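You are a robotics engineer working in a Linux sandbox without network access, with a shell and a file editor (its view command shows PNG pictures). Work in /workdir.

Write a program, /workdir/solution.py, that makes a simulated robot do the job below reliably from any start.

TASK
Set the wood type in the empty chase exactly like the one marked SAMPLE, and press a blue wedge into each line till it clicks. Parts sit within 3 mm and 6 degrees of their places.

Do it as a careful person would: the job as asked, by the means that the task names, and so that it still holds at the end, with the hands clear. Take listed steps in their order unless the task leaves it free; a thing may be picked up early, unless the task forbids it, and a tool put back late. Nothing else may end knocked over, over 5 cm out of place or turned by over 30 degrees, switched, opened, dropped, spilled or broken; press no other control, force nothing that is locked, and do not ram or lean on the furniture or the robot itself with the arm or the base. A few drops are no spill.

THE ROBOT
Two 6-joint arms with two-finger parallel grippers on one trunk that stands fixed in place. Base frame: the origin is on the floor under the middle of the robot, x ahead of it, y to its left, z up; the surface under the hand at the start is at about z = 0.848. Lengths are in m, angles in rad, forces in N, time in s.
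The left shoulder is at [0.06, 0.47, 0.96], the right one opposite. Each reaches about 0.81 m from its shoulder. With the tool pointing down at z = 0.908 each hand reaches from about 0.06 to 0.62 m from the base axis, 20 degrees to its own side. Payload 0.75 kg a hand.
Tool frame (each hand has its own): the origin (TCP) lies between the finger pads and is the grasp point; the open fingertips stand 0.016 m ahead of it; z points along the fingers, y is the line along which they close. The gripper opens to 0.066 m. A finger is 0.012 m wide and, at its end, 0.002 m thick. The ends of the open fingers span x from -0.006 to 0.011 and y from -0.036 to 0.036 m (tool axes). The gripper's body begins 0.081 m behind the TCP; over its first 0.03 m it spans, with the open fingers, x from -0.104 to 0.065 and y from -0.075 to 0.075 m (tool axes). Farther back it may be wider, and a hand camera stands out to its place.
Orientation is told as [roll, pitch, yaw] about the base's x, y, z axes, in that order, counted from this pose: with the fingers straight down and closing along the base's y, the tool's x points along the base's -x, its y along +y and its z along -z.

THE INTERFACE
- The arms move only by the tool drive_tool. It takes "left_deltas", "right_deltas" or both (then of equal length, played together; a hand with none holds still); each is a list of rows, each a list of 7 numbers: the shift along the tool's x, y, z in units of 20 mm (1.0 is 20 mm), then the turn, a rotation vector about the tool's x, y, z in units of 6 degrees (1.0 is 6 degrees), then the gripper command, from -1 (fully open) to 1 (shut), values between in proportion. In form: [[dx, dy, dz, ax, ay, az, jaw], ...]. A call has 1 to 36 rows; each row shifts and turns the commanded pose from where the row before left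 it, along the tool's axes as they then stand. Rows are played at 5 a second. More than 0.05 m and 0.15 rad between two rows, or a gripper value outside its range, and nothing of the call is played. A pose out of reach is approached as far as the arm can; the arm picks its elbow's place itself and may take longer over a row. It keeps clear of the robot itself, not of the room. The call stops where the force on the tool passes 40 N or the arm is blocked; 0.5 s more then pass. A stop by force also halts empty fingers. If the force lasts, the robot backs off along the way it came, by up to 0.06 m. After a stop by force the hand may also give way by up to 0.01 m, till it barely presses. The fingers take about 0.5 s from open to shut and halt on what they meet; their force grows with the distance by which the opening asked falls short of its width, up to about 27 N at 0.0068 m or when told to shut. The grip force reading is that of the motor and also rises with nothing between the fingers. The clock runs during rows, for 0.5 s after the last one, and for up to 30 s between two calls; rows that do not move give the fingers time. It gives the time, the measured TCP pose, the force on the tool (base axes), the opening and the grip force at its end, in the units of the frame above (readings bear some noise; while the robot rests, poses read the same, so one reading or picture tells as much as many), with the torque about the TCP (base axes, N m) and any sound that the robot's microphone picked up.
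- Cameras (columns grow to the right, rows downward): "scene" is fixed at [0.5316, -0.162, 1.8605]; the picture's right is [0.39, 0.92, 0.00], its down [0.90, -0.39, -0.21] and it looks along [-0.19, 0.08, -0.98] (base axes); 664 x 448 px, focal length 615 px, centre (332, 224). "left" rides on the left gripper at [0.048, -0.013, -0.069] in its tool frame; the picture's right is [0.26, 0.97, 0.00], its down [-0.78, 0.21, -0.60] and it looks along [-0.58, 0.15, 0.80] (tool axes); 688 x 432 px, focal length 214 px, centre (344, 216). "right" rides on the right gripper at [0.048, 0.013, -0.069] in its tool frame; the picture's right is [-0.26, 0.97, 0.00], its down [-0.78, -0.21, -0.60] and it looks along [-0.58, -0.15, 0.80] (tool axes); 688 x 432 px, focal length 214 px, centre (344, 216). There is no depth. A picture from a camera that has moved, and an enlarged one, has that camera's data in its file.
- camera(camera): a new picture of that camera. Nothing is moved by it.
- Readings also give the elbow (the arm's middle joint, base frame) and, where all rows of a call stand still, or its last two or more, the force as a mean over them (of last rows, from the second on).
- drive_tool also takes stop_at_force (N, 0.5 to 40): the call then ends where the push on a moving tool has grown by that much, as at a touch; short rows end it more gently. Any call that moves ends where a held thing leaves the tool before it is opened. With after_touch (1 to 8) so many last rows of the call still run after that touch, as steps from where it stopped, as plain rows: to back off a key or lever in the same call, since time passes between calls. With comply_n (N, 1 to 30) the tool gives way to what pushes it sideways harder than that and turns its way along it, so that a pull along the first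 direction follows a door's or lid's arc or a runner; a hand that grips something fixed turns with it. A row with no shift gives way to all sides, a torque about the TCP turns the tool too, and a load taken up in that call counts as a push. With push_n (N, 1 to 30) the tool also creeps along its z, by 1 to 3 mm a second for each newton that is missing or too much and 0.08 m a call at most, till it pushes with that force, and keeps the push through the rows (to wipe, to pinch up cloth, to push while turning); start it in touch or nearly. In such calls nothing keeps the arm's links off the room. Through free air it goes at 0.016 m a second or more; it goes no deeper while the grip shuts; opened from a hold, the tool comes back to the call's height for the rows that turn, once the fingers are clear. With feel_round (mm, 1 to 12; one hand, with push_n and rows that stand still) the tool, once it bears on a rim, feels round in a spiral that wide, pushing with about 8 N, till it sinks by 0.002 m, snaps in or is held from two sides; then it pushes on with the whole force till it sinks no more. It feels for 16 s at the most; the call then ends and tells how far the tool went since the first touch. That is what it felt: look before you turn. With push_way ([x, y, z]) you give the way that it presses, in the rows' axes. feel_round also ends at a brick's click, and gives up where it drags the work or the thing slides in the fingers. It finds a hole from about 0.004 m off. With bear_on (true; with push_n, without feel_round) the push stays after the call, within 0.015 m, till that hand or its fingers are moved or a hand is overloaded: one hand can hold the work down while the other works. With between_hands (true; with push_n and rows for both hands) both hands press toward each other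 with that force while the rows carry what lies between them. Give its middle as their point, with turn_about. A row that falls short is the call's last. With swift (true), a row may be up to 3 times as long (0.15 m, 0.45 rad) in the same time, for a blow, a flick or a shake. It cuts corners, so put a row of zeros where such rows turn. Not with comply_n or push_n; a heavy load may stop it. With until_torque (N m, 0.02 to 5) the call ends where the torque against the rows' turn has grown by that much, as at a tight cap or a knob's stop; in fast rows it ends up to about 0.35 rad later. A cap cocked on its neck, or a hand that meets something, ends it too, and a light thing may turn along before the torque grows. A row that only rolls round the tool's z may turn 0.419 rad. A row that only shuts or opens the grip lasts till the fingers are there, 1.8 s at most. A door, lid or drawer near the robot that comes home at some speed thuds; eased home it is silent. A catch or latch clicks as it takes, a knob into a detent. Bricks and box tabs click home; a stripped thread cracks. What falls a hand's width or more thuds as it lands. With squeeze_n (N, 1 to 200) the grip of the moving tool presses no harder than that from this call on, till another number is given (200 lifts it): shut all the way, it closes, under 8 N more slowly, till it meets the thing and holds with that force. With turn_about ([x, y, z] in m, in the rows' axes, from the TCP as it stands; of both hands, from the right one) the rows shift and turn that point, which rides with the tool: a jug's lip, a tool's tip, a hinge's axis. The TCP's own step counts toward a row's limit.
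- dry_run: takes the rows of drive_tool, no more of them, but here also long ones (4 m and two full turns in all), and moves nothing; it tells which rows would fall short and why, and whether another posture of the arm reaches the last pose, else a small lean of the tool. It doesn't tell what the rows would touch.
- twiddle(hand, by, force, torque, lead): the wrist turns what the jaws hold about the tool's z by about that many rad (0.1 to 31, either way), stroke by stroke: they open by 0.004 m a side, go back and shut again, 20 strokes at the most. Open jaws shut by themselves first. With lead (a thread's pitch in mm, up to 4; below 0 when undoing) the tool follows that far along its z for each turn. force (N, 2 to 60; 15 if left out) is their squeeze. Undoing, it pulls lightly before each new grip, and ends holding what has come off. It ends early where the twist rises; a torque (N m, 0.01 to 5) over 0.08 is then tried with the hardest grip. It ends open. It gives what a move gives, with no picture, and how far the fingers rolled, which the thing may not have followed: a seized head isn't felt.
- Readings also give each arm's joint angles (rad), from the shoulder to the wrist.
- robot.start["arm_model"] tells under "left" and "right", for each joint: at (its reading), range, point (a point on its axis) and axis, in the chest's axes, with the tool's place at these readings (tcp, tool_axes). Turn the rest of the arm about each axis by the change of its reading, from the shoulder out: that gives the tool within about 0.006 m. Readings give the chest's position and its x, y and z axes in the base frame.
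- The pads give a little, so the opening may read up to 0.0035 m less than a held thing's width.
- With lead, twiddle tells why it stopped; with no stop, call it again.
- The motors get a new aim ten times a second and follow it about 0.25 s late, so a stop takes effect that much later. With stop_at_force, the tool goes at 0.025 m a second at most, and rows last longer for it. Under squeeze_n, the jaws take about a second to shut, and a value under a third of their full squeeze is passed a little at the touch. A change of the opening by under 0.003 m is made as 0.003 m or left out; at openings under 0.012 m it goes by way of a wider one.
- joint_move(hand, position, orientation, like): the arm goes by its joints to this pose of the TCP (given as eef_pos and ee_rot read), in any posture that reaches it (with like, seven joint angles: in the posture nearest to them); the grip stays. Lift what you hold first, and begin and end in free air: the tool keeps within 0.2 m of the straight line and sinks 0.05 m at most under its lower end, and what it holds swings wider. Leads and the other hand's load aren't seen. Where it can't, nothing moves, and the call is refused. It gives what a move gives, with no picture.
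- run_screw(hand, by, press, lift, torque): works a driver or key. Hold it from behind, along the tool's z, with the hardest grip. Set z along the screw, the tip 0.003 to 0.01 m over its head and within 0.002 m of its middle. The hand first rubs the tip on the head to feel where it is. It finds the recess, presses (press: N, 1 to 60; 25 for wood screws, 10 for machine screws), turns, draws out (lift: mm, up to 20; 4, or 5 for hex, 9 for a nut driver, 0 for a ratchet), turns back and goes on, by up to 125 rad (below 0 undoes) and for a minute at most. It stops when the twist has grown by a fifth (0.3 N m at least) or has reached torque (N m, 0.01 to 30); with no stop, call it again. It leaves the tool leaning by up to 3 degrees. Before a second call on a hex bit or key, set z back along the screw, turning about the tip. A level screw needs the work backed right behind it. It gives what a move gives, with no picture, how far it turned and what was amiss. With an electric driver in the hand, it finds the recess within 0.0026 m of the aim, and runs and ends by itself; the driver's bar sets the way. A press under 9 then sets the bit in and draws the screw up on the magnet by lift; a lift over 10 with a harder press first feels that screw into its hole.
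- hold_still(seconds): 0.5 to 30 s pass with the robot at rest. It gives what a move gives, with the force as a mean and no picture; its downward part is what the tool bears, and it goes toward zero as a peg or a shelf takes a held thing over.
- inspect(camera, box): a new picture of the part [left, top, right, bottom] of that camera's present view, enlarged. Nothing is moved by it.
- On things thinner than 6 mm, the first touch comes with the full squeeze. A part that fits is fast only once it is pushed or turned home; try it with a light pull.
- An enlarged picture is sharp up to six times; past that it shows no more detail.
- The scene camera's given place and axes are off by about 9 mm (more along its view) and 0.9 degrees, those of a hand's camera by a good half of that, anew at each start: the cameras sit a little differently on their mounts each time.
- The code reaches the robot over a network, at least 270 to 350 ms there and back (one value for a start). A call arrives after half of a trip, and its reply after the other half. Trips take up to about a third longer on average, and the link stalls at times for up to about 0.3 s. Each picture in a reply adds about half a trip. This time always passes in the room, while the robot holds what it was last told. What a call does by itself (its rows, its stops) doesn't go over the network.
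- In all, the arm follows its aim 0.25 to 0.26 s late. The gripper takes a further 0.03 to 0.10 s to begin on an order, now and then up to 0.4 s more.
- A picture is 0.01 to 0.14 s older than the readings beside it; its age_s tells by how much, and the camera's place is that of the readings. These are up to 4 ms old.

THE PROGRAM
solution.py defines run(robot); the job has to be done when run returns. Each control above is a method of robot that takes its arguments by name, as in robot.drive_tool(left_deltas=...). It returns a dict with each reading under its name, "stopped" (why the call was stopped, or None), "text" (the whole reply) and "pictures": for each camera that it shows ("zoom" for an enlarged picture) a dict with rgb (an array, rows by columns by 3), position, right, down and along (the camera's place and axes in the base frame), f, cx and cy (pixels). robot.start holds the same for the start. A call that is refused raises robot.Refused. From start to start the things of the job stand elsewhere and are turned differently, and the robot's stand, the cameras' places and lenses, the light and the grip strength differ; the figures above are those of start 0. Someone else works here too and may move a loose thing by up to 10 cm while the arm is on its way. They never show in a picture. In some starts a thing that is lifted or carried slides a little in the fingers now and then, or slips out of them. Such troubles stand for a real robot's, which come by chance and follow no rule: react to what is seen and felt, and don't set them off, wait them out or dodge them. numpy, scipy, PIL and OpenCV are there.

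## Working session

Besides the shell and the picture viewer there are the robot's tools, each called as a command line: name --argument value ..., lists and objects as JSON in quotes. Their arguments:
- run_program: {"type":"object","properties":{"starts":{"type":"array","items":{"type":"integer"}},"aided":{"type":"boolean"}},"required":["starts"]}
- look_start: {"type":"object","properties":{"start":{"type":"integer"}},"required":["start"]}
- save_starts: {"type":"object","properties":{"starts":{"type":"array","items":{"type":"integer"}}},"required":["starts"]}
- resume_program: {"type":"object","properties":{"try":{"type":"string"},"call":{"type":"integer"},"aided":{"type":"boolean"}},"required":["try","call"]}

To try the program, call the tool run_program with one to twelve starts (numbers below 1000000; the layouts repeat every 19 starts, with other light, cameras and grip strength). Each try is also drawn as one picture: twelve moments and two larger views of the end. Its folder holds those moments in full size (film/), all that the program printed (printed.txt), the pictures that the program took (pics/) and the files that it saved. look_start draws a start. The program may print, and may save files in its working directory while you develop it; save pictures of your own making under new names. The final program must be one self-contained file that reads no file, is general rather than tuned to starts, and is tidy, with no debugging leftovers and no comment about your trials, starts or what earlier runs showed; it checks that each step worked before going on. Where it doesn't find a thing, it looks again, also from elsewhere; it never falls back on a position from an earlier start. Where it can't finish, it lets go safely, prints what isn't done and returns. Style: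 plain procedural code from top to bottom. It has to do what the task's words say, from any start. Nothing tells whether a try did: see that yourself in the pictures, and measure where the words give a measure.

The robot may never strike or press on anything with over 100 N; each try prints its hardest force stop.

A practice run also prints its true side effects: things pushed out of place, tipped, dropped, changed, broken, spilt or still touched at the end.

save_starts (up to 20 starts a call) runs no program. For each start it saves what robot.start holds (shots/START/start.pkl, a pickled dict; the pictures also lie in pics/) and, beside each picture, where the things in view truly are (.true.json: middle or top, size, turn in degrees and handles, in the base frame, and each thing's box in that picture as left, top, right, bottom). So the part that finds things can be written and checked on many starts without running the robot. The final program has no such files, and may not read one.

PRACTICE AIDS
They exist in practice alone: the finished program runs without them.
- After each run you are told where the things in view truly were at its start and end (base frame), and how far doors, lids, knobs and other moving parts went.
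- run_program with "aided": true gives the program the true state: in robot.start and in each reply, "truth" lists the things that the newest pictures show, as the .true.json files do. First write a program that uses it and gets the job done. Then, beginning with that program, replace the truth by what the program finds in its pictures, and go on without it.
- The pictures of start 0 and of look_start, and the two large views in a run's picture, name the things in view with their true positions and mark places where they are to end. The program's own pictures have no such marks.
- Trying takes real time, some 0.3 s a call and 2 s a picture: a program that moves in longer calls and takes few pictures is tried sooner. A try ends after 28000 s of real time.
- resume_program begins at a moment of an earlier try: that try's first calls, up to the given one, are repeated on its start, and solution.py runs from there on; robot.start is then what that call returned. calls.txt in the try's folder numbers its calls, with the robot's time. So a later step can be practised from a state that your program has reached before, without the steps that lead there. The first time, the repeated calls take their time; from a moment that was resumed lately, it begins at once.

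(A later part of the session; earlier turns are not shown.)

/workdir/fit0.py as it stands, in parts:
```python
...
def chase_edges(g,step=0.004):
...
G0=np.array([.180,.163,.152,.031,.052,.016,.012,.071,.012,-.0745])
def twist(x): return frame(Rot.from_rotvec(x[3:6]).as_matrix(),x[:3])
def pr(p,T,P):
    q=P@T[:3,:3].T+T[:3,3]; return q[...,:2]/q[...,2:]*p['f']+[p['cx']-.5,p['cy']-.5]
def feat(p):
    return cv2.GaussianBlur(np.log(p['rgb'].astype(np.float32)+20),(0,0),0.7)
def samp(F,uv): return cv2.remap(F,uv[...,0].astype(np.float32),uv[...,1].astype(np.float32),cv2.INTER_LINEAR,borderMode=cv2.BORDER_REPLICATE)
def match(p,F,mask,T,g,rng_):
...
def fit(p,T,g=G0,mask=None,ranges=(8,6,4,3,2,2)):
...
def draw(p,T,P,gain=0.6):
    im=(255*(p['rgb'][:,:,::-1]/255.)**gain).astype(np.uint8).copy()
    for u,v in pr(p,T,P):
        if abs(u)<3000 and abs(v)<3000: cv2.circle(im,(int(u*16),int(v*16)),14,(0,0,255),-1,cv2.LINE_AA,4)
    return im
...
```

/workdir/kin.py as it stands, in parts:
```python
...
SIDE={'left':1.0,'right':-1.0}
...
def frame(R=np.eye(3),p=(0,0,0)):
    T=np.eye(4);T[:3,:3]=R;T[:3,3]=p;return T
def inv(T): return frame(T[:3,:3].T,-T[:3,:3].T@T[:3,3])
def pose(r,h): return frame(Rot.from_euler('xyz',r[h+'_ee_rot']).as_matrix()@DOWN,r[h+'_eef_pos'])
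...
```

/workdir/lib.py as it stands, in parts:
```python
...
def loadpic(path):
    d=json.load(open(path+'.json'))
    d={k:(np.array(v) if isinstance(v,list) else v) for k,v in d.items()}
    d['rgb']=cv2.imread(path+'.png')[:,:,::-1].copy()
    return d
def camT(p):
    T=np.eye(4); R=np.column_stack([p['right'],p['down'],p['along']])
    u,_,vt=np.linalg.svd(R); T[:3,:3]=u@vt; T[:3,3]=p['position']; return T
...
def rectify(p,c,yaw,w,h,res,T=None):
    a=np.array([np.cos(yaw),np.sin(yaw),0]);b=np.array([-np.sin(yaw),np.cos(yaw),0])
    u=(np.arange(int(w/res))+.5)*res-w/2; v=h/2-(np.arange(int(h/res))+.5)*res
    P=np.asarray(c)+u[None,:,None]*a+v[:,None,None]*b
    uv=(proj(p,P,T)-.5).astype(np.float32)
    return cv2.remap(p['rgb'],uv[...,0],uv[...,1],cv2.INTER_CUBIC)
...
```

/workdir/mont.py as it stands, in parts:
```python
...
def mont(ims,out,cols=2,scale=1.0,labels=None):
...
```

View /workdir/v/a.png

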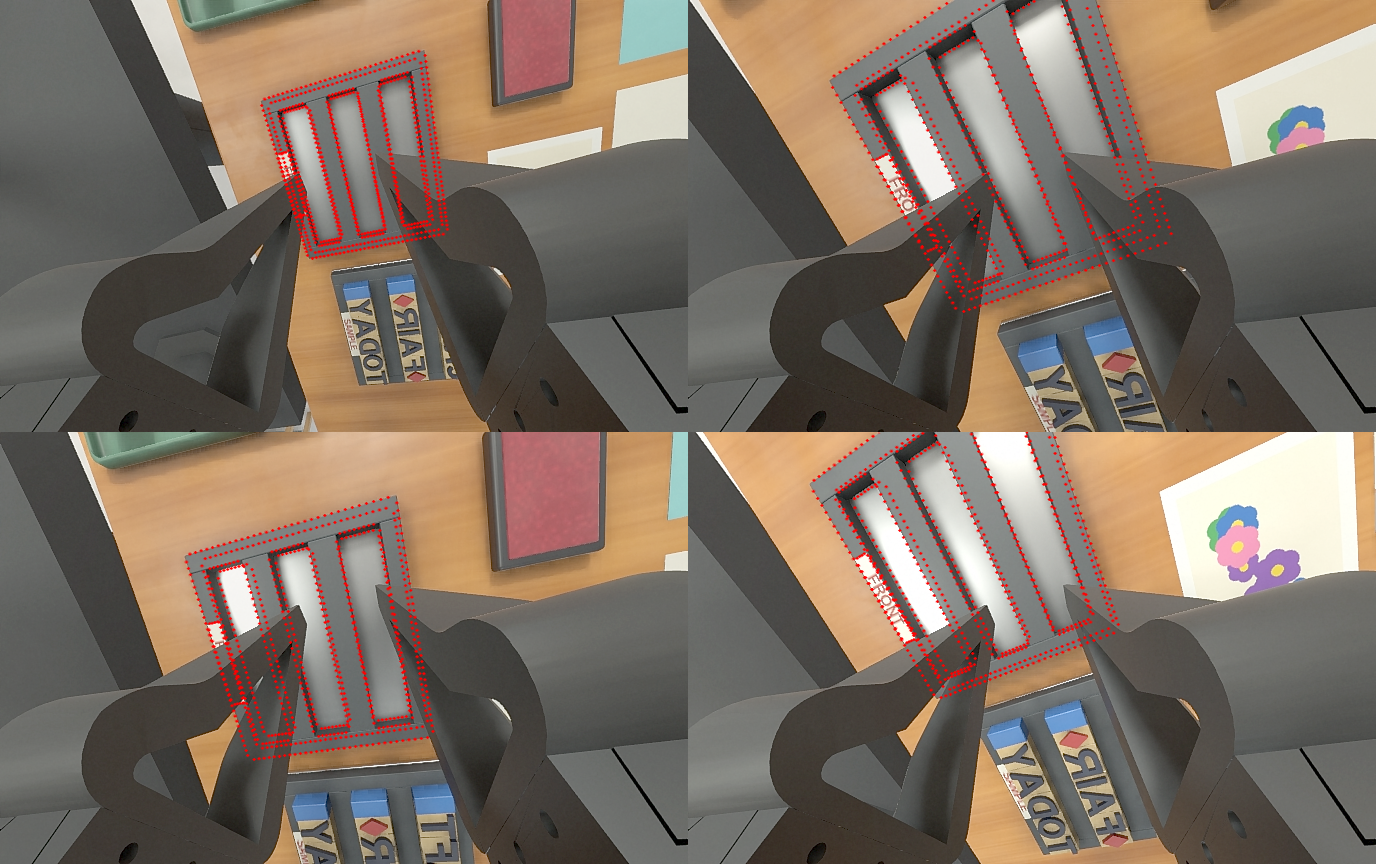

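```bash
cd /workdir; cat > a2.py <<'EOF'
from fit0 import *
import scipy.sparse as sp
np.set_printoptions(precision=3,suppress=True,linewidth=170)
out=pickle.load(open('a1.pkl','rb'))
for st,(C,res) in out.items():
    res=[r for i,r in enumerate(res[:17]) if not(st==0 and i==5)]
    Ts=[r[1] for r in res];Fs=[feat(r[0]) for r in res];g=G0.copy();lens=np.zeros(4)
    for it in range(3):
        ms=[match(r[0],F,r[2],T,g,3) for r,F,T in zip(res,Fs,Ts)]
        def f(x):
            gg=g+np.r_[0,x[:9]]*1e-3;P=chase_edges(gg)[0];o=[]
            for i,(r,T,(ok,m,n,_)) in enumerate(zip(res,Ts,ms)):
                p=r[0];uv=pr(p,T@twist(x[13+6*i:19+6*i]*1e-3),P[ok]);c=np.array([p['cx'],p['cy']]);d=(uv-c)/p['f']
                uv=c+x[11:13]+d*p['f']*(1+x[9]*.01+x[10]*.01*(d**2).sum(1)[:,None])
                o.append(((uv-m[ok])*n[ok]).sum(1))
            return np.concatenate(o)
        S=sp.hstack([np.ones((sum(m[0].sum() for m in ms),13)),sp.block_diag([np.ones((m[0].sum(),6)) for m in ms])])
        s=least_squares(f,np.zeros(13+6*len(res)),loss='cauchy',f_scale=0.3,jac_sparsity=S,max_nfev=40,diff_step=None,x_scale='jac')
        g=g+np.r_[0,s.x[:9]]*1e-3
        Ts=[fit(r[0],T,g,r[2],(3,2,2))[0] for r,T in zip(res,Ts)]
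    K=np.concatenate([chase_edges(g)[3][m[0]] for m in ms])
    print(st,g*1e3,'f%,k1%,cx,cy',s.x[9:13],np.median(abs(s.fun)),[round(np.median(abs(s.fun[K==k])),2) for k in range(5) if (K==k).any()])
EOF
time python3 a2.py
```

```text
0 [180.    163.604 152.796  31.274  52.411  16.     10.473  70.53   11.428 -74.837] f%,k1%,cx,cy [-0.002 -0.036  0.008 -0.023] 0.11788303093774793 [np.float64(0.09), np.float64(0.18), np.float64(0.09), np.float64(0.07)]
4 [180.    163.502 152.729  31.245  52.405  16.     10.119  71.016  12.033 -74.838] f%,k1%,cx,cy [-0.011 -0.031  0.001 -0.023] 0.16378557530536236 [np.float64(0.16), np.float64(0.24), np.float64(0.1), np.float64(0.09)]
10 [180.    163.022 152.091  31.168  52.258  16.      9.942  70.678  11.912 -74.743] f%,k1%,cx,cy [-0.015  0.014  0.001 -0.005] 0.14941650900075204 [np.float64(0.13), np.float64(0.2), np.float64(0.12), np.float64(0.1)]
real	0m20.614s
user	0m20.195s
sys	0m0.251s
```

```bash
cd /workdir; cat > a3.py <<'EOF'
from fit0 import *; from mont import mont
np.set_printoptions(precision=2,suppress=True,linewidth=170)
ims=[]
for st in (0,4):
    log=pickle.load(open(f'runs/005_start{st}/log.pkl','rb'))
    k=0
    for n,t,c,r in log:
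        if n=='drive_tool': last=r
        if t=='jaw' and n=='camera':
            h=list(r['pictures'])[0];p=r['pictures'][h]
            w=last[h+'_width']
            if w<0.06: continue
            X=inv(pose(last,h))@camT(p)
            print(h,X[:3,3]*1e3,X[:3,:3].T.round(4).tolist())
            for s in(-1,1):
                xs=np.arange(-.04,.04,.00025);zs=np.arange(.03,-.08,-.00025)
                P=np.stack(np.broadcast_arrays(xs[None,:],s*w/2,zs[:,None]),-1)
                im=samp(p['rgb'],pr(p,inv(X),P));im=(255*(im[:,:,::-1]/255.)**.45).astype(np.uint8).copy()
                for a in range(0,320,40): cv2.line(im,(a,0),(a,440),(0,200,200) if a==160 else (0,110,110))
                for a in range(0,440,40): cv2.line(im,(0,a),(320,a),(0,200,200) if a==120 else (0,110,110))
                ims.append(im)
mont(ims,'v/a.png',4)
EOF
python3 a3.py
```

```text
right [ 48.19  13.68 -69.09] [[-0.2552, 0.9669, 0.0004], [-0.7768, -0.2048, -0.5955], [-0.5756, -0.1523, 0.8034]]
left [ 47.18 -12.98 -68.31] [[0.2553, 0.9669, 0.0002], [-0.7749, 0.2047, -0.5981], [-0.5783, 0.1525, 0.8015]]
right [ 48.14  13.35 -68.95] [[-0.2554, 0.9668, -0.0002], [-0.7762, -0.2052, -0.5962], [-0.5764, -0.1521, 0.8029]]
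left [ 46.94 -13.46 -68.44] [[0.2565, 0.9665, -0.0], [-0.7761, 0.206, -0.596], [-0.5761, 0.1529, 0.803]]
```

View /workdir/v/a.png

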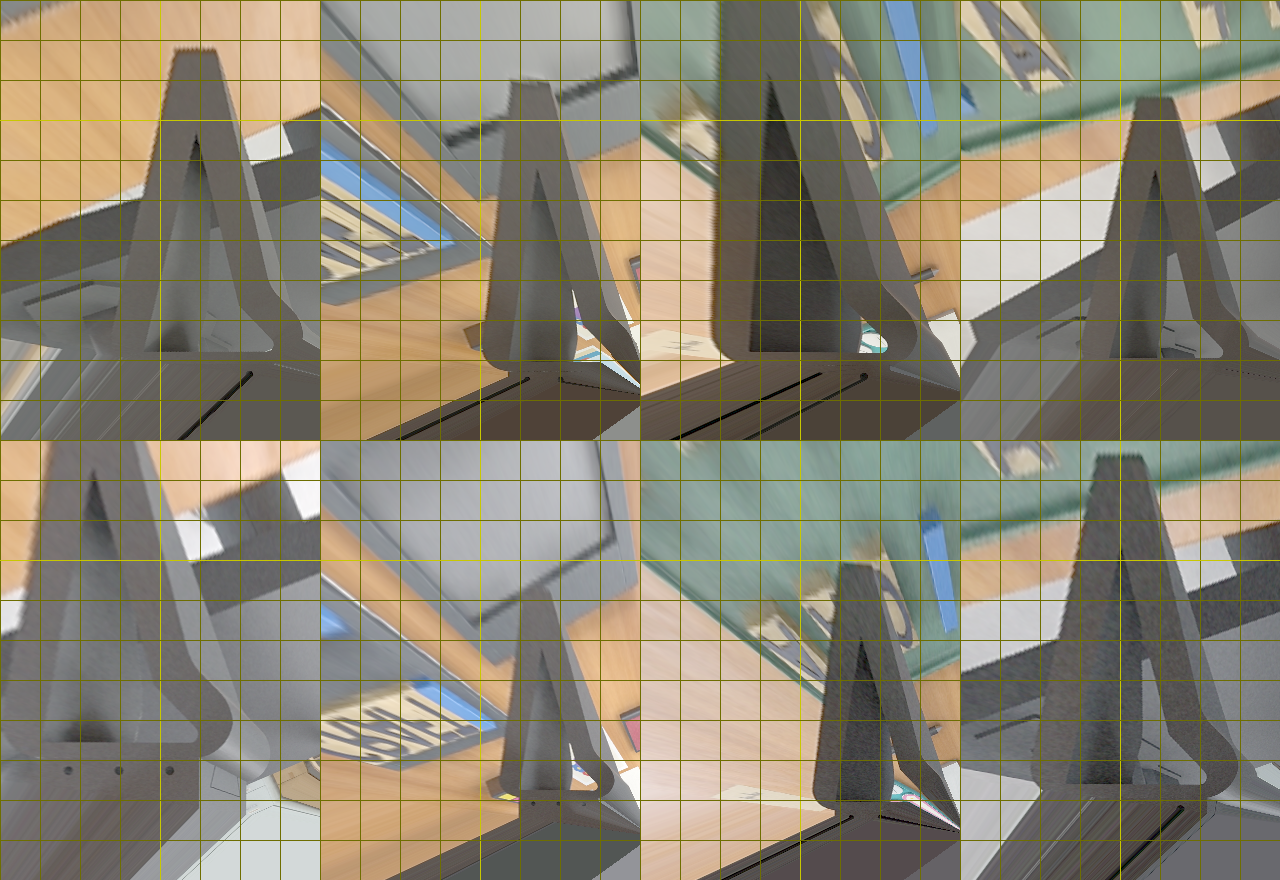

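```bash
cd /workdir; cat > a4.py <<'EOF'
from fit0 import *; from mont import mont
import scipy.sparse as sp
np.set_printoptions(precision=2,suppress=True,linewidth=170)
# params mm: ax, bx, tipz, cx(at z=-45), thick, dx, dy (at z=-25), gap offset
F0=np.array([-5,5,16,-16.5,2,18.5,11,0.])
def fedges(g,w):
    ax,bx,tz,cx,th,dx,dy,gap=g*1e-3
    P=[];D=[]
    for s in(-1,1):
        y=w/2+gap
        pts=np.array([[cx,s*y,-.045],[ax,s*y,tz],[bx,s*y,tz],[bx,s*(y+th),tz],[dx,s*(y+dy),-.025]])
        for a,b,m in zip(pts,pts[1:],[40,10,2,24]):
            t=(np.arange(m)+1)/(m+1);P+=list(a+t[:,None]*(b-a));D+=[s*(b-a)/np.linalg.norm(b-a)]*m
    return np.array(P),np.array(D)
def gray(p): return cv2.GaussianBlur(np.sqrt(p['rgb'].max(2).astype(np.float32)+10),(0,0),0.7)
def normals(p,T,P,D):
    uv=pr(p,T,P);t=pr(p,T,P+D*1e-4)-uv;t/=np.linalg.norm(t,axis=1)[:,None];return uv,t,np.c_[-t[:,1],t[:,0]]
def fm(p,F,T,P,D,rg):
    uv,t,n=normals(p,T,P,D);s=np.arange(-rg-1,rg+1.01,.5)
    prof=sum(samp(F,uv[:,None]+s[None,:,None]*n[:,None]+k*t[:,None]) for k in(-1,0,1))/3
    gr=SG*(prof[:,2:]-prof[:,:-2]);s=s[1:-1]
    pk=(gr[:,1:-1]>=gr[:,2:])&(gr[:,1:-1]>=gr[:,:-2])
    sc=np.minimum(gr[:,1:-1],1)*pk*np.exp(-.5*(s[1:-1]/rg*1.3)**2)
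    i=sc.argmax(1)+1;r=np.arange(len(i));a,b,c=gr[r,i-1],gr[r,i],gr[r,i+1]
    off=s[i]+0.25*(a-c)/np.minimum(a-2*b+c,-1e-6)
    return sc.max(1)>0.25,uv+off[:,None]*n,n
SG=-1
data=[]
for st in range(19):
    s=pickle.load(open(f'shots/{st}/start.pkl','rb'))
    for h in SIDE:
        p=s['pictures'][h];X=inv(pose(s,h))@camT(p);F=gray(p);w=s[h+'_width'];P,D=fedges(F0,w);T=inv(X)
        uv,t,n=normals(p,T,P,D)
        Fb=np.minimum(cv2.GaussianBlur(F,(0,0),1.5),10)
        G=np.stack(np.meshgrid(*[np.arange(-.014,.0141,.001)]*3),-1).reshape(-1,3)
        U=pr(p,T,P[None]+G[:,None])
        sc=(SG*(samp(Fb,U+3*n)-samp(Fb,U-3*n))).mean(1)
        T=T@frame(p=G[sc.argmax()]);data.append([p,F,w,inv(X),T,st,h])
g=F0.copy()
for rg in (8,6,4,3,2):
    ms=[fm(p,F,T,*fedges(g,w),rg) for p,F,w,T0,T,_,_ in data]
    def f(x):
        o=[]
        for i,(d,(ok,m,n)) in enumerate(zip(data,ms)):
            if i==0: P=fedges(g+x[:8],d[2])[0]
            T=d[4]@twist(x[8+6*i:14+6*i]*1e-3);E=d[3]@inv(T)
            o.append(np.r_[((pr(d[0],T,P[ok])-m[ok])*n[ok]).sum(1),E[:3,3]/.004*.3,Rot.from_matrix(E[:3,:3]).as_rotvec()/.008*.3])
        return np.concatenate(o+[x[:8]*np.array([0,0,0,0,0,1,0,0])])
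    S=sp.vstack([sp.hstack([np.ones((sum(m[0].sum()+6 for m in ms),8)),sp.block_diag([np.ones((m[0].sum()+6,6)) for m in ms])]),sp.eye(8,8+6*len(ms))])
    s=least_squares(f,np.zeros(8+6*len(data)),loss='cauchy',f_scale=rg/4,jac_sparsity=S,max_nfev=25,x_scale='jac')
    g=g+s.x[:8]
    for i,d in enumerate(data): d[4]=d[4]@twist(s.x[8+6*i:14+6*i]*1e-3)
    print(g,np.median(abs(s.fun)))
O=np.array([np.r_[(inv(d[4])[:3,3]-inv(d[3])[:3,3])*1e3,np.degrees(Rot.from_matrix((d[3]@inv(d[4]))[:3,:3]).as_rotvec())] for d in data])
print(O[0::2].mean(0),O[1::2].mean(0),O.std(0),abs(O).max(0));print(O[[0,1,8,9,20,21]])
mont([draw(d[0],d[4],fedges(g,d[2])[0])[100:,100:600] for d in data[:12]],'v/a.png',4,0.7)
EOF
time python3 a4.py
```

```text
[ -4.82   4.92  20.03 -15.93   0.94  17.75  10.19  -0.23] 0.26529296867252694
[ -4.86   5.01  20.36 -15.84   1.13  17.75  10.19  -0.29] 0.1838705476794362
[ -4.84   4.99  20.36 -15.8    1.24  17.7   10.3   -0.3 ] 0.16513377228387877
[ -4.84   4.97  20.36 -15.78   1.31  17.68  10.42  -0.3 ] 0.15947262898977943
[ -4.84   4.97  20.36 -15.75   1.33  17.66  10.53  -0.31] 0.14767192613820085
[-3.5   4.47  5.32  0.08 -1.75 -0.5 ] [-3.77 -4.21  6.36  0.27  1.67  0.64] [3.22 5.3  5.54 0.67 1.86 0.81] [11.31 11.35 15.63  1.81  3.54  2.28]
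[[ -2.97  -0.49   5.     0.32  -2.88  -0.59]
 [ -8.28  -4.23   5.51  -0.47   1.87   0.55]
 [ -4.23   6.95   4.71  -0.26  -1.37  -0.74]
 [  2.44 -11.35  -4.07   0.86   0.43   0.09]
 [ -1.29  -2.94   8.85   0.83  -3.35  -0.98]
 [ -4.6   -4.74  10.51   0.03   1.51   0.62]]
real	0m14.140s
user	0m13.257s
sys	0m1.418s
```

View /workdir/v/a.png

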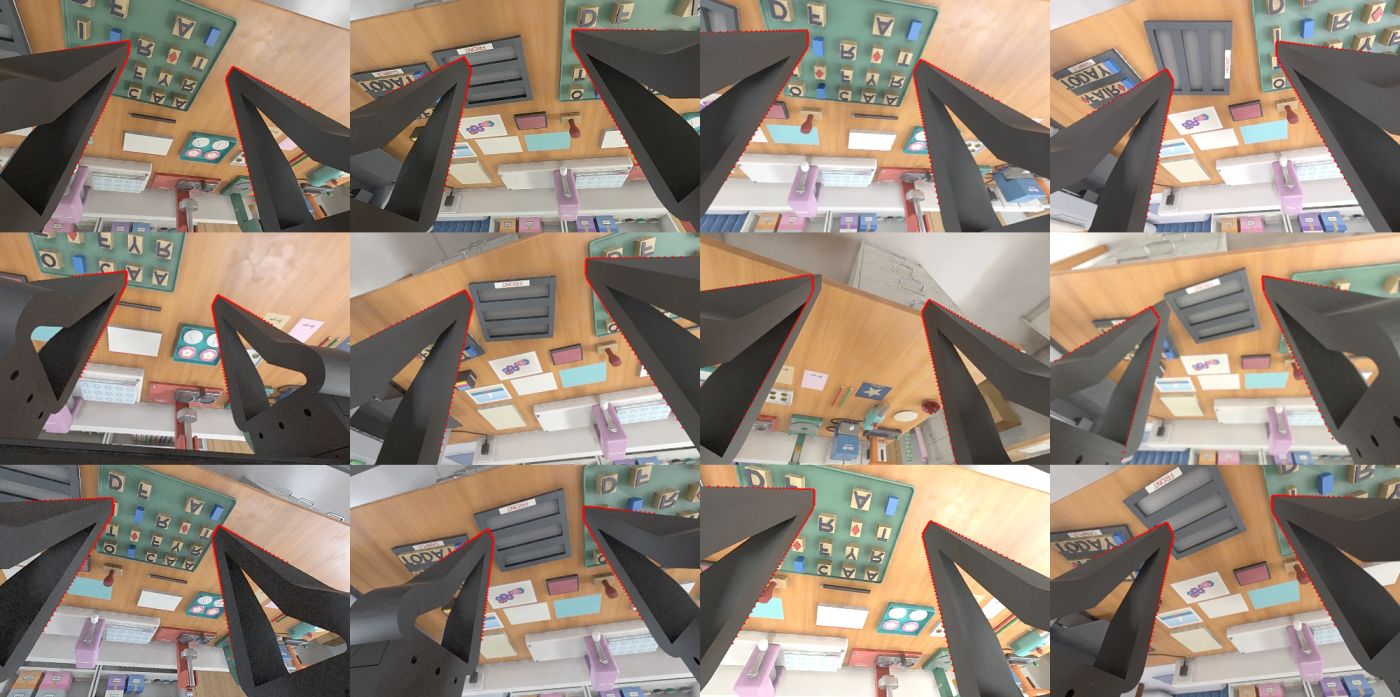

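```bash
cd /workdir; cat > a5.py <<'EOF'
exec(open('a4.py').read().split("SG=-1")[0]);SG=-1
F0=np.array([-5,5,16,-16.5,1.5,14,7,0.,0,0,0]);NG=len(F0)
def fedges(g,w):
    ax,bx,tz,cx,th,dx,dy,gap,cy,mx,my=g*1e-3
    P=[];D=[]
    for s in(-1,1):
        y=w/2+gap
        pts=np.array([[cx,s*(y+cy),-.045],[ax,s*y,tz],[bx,s*y,tz],[bx,s*(y+th),tz],[(bx+dx)/2+mx,s*(y+(th+dy)/2+my),(tz-.02)/2],[dx,s*(y+dy),-.02]])
        for a,b,m in zip(pts,pts[1:],[40,10,2,12,12]):
            t=(np.arange(m)+1)/(m+1);P+=list(a+t[:,None]*(b-a));D+=[s*(b-a)/np.linalg.norm(b-a)]*m
    return np.array(P),np.array(D)
F0[5]=17;F0[6]=9.5
data=[]
for st in range(19):
    s=pickle.load(open(f'shots/{st}/start.pkl','rb'))
    for h in SIDE:
        p=s['pictures'][h];X=inv(pose(s,h))@camT(p);F=gray(p);w=s[h+'_width'];P,D=fedges(F0,w);T=inv(X)
        uv,t,n=normals(p,T,P,D)
        Fb=np.minimum(cv2.GaussianBlur(F,(0,0),1.5),10)
        G=np.stack(np.meshgrid(*[np.arange(-.014,.0141,.001)]*3),-1).reshape(-1,3)
        U=pr(p,T,P[None]+G[:,None])
        sc=(SG*(samp(Fb,U+3*n)-samp(Fb,U-3*n))).mean(1)
        views=[(p,F,w)]
        if st in(0,4,10):
            for n_,t,c,r in pickle.load(open(f'runs/005_start{st}/log.pkl','rb')):
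                if n_=='drive_tool': last=r
                if t=='jaw' and n_=='camera': hh=list(r['pictures'])[0]
                if t in('jaw','jawz') and n_!='drive_tool' and hh==h and last[h+'_width']>0.02:
                    q=list(r['pictures'].values())[0];views.append((q,gray(q),last[h+'_width']))
        data.append(dict(v=views,T0=inv(X),T=T@frame(p=G[sc.argmax()]),st=st,h=h))
g=F0.copy();N=NG+6*len(data)
for rg in (10,8,8,6,6,4,4,3,2,2,2):
    A=[];b=[];pri=[]
    for i,d in enumerate(data):
        ms=[fm(p,F,d['T'],*fedges(g,w),rg) for p,F,w in d['v']]
        eye=inv(d['T'])[:3,3]
        for (p,F,w),m in zip(d['v'],ms):
            P=fedges(g,w)[0];m[0][(np.sign(P[:,1])*eye[1]>w/2-0.003)&(P[:,0]<g[1]*1e-3-1e-4)]=False
        def f(x):
            T=d['T']@twist(x[NG:]*1e-3);X=inv(T);X0=inv(d['T0'])
            return np.concatenate([((pr(p,T,fedges(g+x[:NG],w)[0][ok])-m[ok])*n[ok]).sum(1) for (p,F,w),(ok,m,n) in zip(d['v'],ms)]+[(X[:3,3]-X0[:3,3])/.004*.5,Rot.from_matrix(X[:3,:3]@X0[:3,:3].T).as_rotvec()/.008*.5])
        r0=f(np.zeros(NG+6));J=np.array([(f(e*1e-3)-r0)/1e-3 for e in np.eye(NG+6)]).T
        M=np.zeros((len(r0),N));M[:,:NG]=J[:,:NG];M[:,NG+6*i:NG+6*i+6]=J[:,NG:];A.append(M);b.append(r0);pri.append(np.arange(len(r0))>=len(r0)-6)
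        d['med']=np.median(abs(r0[:-6]))
    A=np.vstack(A);b=np.concatenate(b);pri=np.concatenate(pri);x=np.zeros(N)
    reg=np.zeros(N);reg[[5,9]]=30
    for it in range(8):
        r=b+A@x;w=np.where(pri,1,1/(1+(r/(rg/4))**2));x=-np.linalg.solve(A.T@(A*w[:,None])+np.diag(reg),A.T@(w*b))
    g=g+x[:NG]
    for i,d in enumerate(data): d['T']=d['T']@twist(x[NG+6*i:NG+6*i+6]*1e-3)
print(g,np.median(abs(r)))
O=np.array([np.r_[(inv(d['T'])[:3,3]-inv(d['T0'])[:3,3])*1e3,np.degrees(Rot.from_matrix((inv(d['T'])@d['T0'])[:3,:3]).as_rotvec())] for d in data])
print(O[0::2].mean(0),O[1::2].mean(0),O.std(0),abs(O).max(0));print(O[[0,1,8,9,20,21]]);print(np.array([d['med'] for d in data]))
pickle.dump({(d['st'],d['h']):inv(d['T']) for d in data},open('mounts.pkl','wb'))
EOF
time python3 a5.py
```

```text
[  0.1   10.05  14.2  -21.23   1.73  16.81  16.92  -0.07   5.93  -0.1    0.21] 0.13072126746813278
[ 1.01  1.04 -0.82 -0.1   0.02 -0.01] [ 0.79 -0.83  1.01  0.12  0.02  0.18] [4.02 4.43 5.88 0.31 0.3  0.78] [10.59 10.43 13.85  0.85  0.81  2.52]
[[  1.35  -5.86  -0.49  -0.13  -0.07   0.19]
 [ -4.88  -0.67  -1.54   0.16   0.24   0.02]
 [  0.14   4.62  -2.21   0.22  -0.07  -0.21]
 [  9.05 -10.43 -10.47  -0.16  -0.    -0.02]
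 [  3.06  -8.95   4.62   0.14   0.08  -0.05]
 [ -0.05  -1.44   4.41   0.18   0.01   0.3 ]]
[0.16 0.15 0.09 0.08 0.08 0.13 0.11 0.15 0.13 0.18 0.06 0.1  0.06 0.12 0.07 0.15 0.11 0.06 0.11 0.16 0.1  0.22 0.1  0.09 0.16 0.11 0.14 0.13 0.12 0.11 0.14 0.1  0.14
 0.13 0.16 0.07 0.08 0.08]
real	0m13.737s
user	0m14.819s
sys	0m1.837s
```

```bash
cd /workdir; cat > a6.py <<'EOF'
from fit0 import *; from mont import mont
p=loadpic('runs/003_start0/pics/001_zoom')
def ground(p,u,v,z):
    T=camT(p);d=T[:3,:3]@[(u-p['cx'])/p['f'],(v-p['cy'])/p['f'],1];return T[:3,3]+d*(z-T[2,3])/d[2]
c=[ground(p,u,v,0.856) for u,v in[(127,129),(446,33),(524,321),(196,424)]]
d=c[0]-c[1]+c[3]-c[2];yaw=np.arctan2(d[1],d[0]);m=np.mean(c,0)
print(m,yaw,np.linalg.norm(d)/2)
im=rectify(p,m+[0,0,0.012],yaw,0.17,0.15,0.0002)
log=pickle.load(open('runs/005_start4/log.pkl','rb'))
q=[r['pictures']['left'] for n,t,c,r in log if t=='tray']
ims=[cv2.resize(x['rgb'][20:220,200:460,::-1],None,fx=1.85,fy=1.85,interpolation=cv2.INTER_CUBIC) for x in (q[2],q[5])]
R=np.vstack(ims);R=np.vstack([R,np.zeros((im.shape[0]-R.shape[0],R.shape[1],3),np.uint8)])
cv2.imwrite('v/a.png',np.hstack([im[:,:,::-1],R]))
EOF
python3 a6.py
```

```text
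[ 0.39776647 -0.40155209  0.856     ] -1.6776498629257466 0.17894857699434616
```

View /workdir/v/a.png

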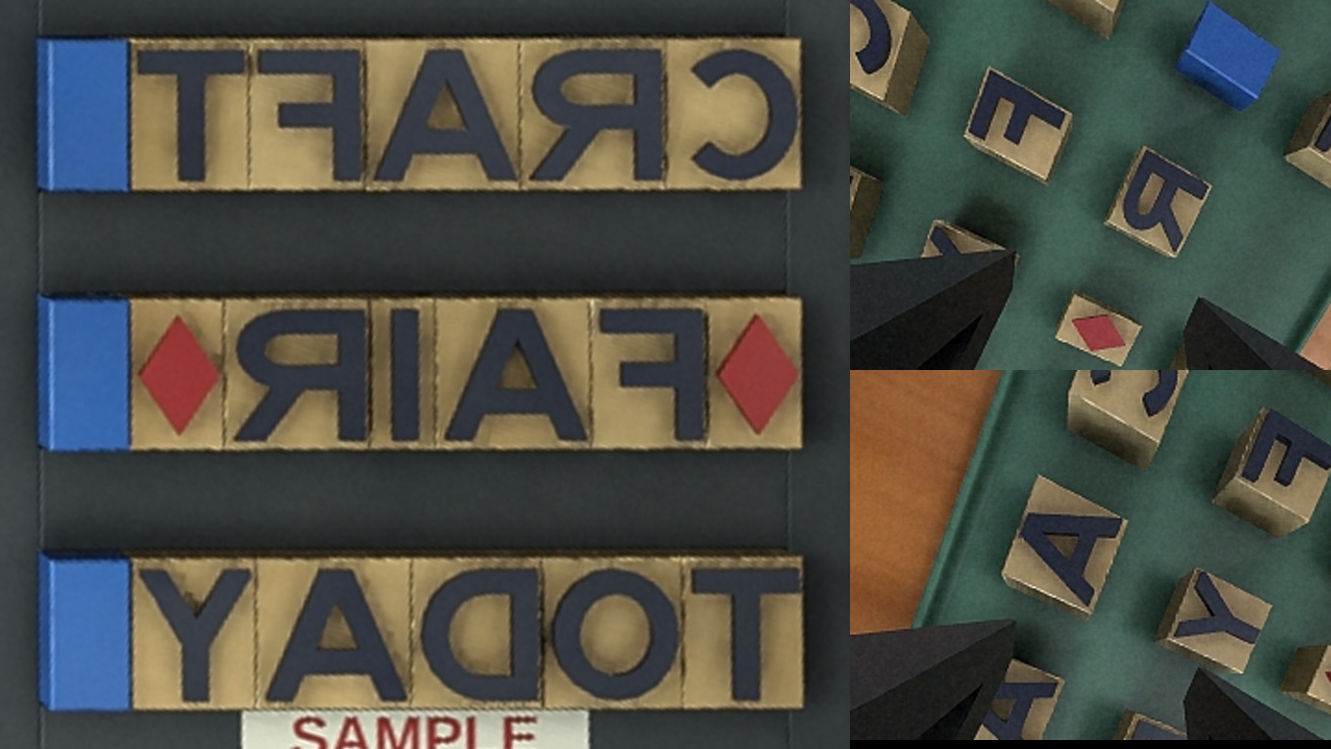

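```bash
cd /workdir; cat > a7.py <<'EOF'
from fit0 import *; from plot import *; from mont import mont
S={k:[] for k in['table','green','woodtop','woodside','ink','blue','dark']}
for st in range(19):
  for c in['scene','left','right']:
    im=loadpic(f'shots/{st}/pics/000_{c}')['rgb'].astype(np.float32)
    hsv=cv2.cvtColor(im/255,cv2.COLOR_RGB2HSV);H,Sa,V=hsv.transpose(2,0,1)
    m=np.zeros(H.shape,np.uint8);ch=m.copy()
    for t in json.load(open(f'shots/{st}/pics/000_{c}.true.json'))['things']:
        l,t_,r,b=t['box']
        if 'letter' in t['name']: m[t_:b,l:r]=1
        if 'chase' in t['name']: ch[t_:b,l:r]=1
    if m.sum()<300: continue
    ring=cv2.dilate(m,np.ones((15,15)))>m
    w=(m>0)&(im[...,0]>im[...,2]*1.3)&(V>.2)
    def add(k,mask):
        if mask.sum()>20: S[k].append(np.median(hsv[mask],0))
    add('woodtop',w&(V>np.percentile(V[w],70)));add('woodside',w&(V<np.percentile(V[w],30)))
    add('green',ring&(H>90)&(H<180));add('table',(H>10)&(H<45)&(Sa>.35)&(V>.3));add('ink',(m>0)&(H>200)&(Sa<.5));add('blue',(cv2.dilate(m,np.ones((41,41)))>0)&(H>200)&(H<240)&(Sa>.5));add('dark',(ch>0)&(Sa<.3)&(V<.4)&(V>.17))
for k,v in S.items(): v=np.array(v);print(k,v.min(0).round(2),np.median(v,0).round(2),v.max(0).round(2))
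print((np.array(S['woodtop'])-np.array(S['table']))[:,0].round(0))
EOF
python3 a7.py
```

```text
Traceback (most recent call last):
  File "/workdir/a7.py", line 9, in <module>
    l,t_,r,b=t['box']
             ~^^^^^^^
KeyError: 'box'
```

```bash
cd /workdir; sed -i "s/        l,t_,r,b=t\['box'\]/        if 'box' not in t: continue\n        l,t_,r,b=t['box']/" a7.py; python3 a7.py
```

```text
table [23.89  0.54  0.53] [25.85  0.62  0.64] [28.39  0.71  0.91]
green [107.14   0.12   0.27] [140.87   0.26   0.37] [163.64   0.33   0.55]
woodtop [31.01  0.26  0.59] [38.33  0.34  0.73] [43.64  0.44  0.96]
woodside [35.    0.27  0.24] [42.44  0.39  0.27] [51.43  0.6   0.4 ]
ink [2.1675e+02 4.0000e-02 1.5000e-01] [2.4e+02 9.0e-02 2.6e-01] [3.4286e+02 2.2000e-01 4.8000e-01]
blue [2.0757e+02 5.5000e-01 1.6000e-01] [215.91   0.62   0.56] [218.53   0.71   0.89]
dark [20.    0.03  0.18] [1.8e+02 6.0e-02 2.5e-01] [2.22e+02 1.80e-01 3.40e-01]
[15. 13. 13. 14. 12.  9. 11. 13. 12. 12. 13. 14. 13. 11. 15. 13. 10. 11.
 11. 10. 14. 14. 13. 15. 12. 15. 11. 10. 10. 12. 11. 11. 12. 11. 10. 10.
 13. 12. 14. 14.  7. 12. 12. 10. 12. 15. 13. 14. 13. 13. 12. 13. 12. 11.
 11.]
```

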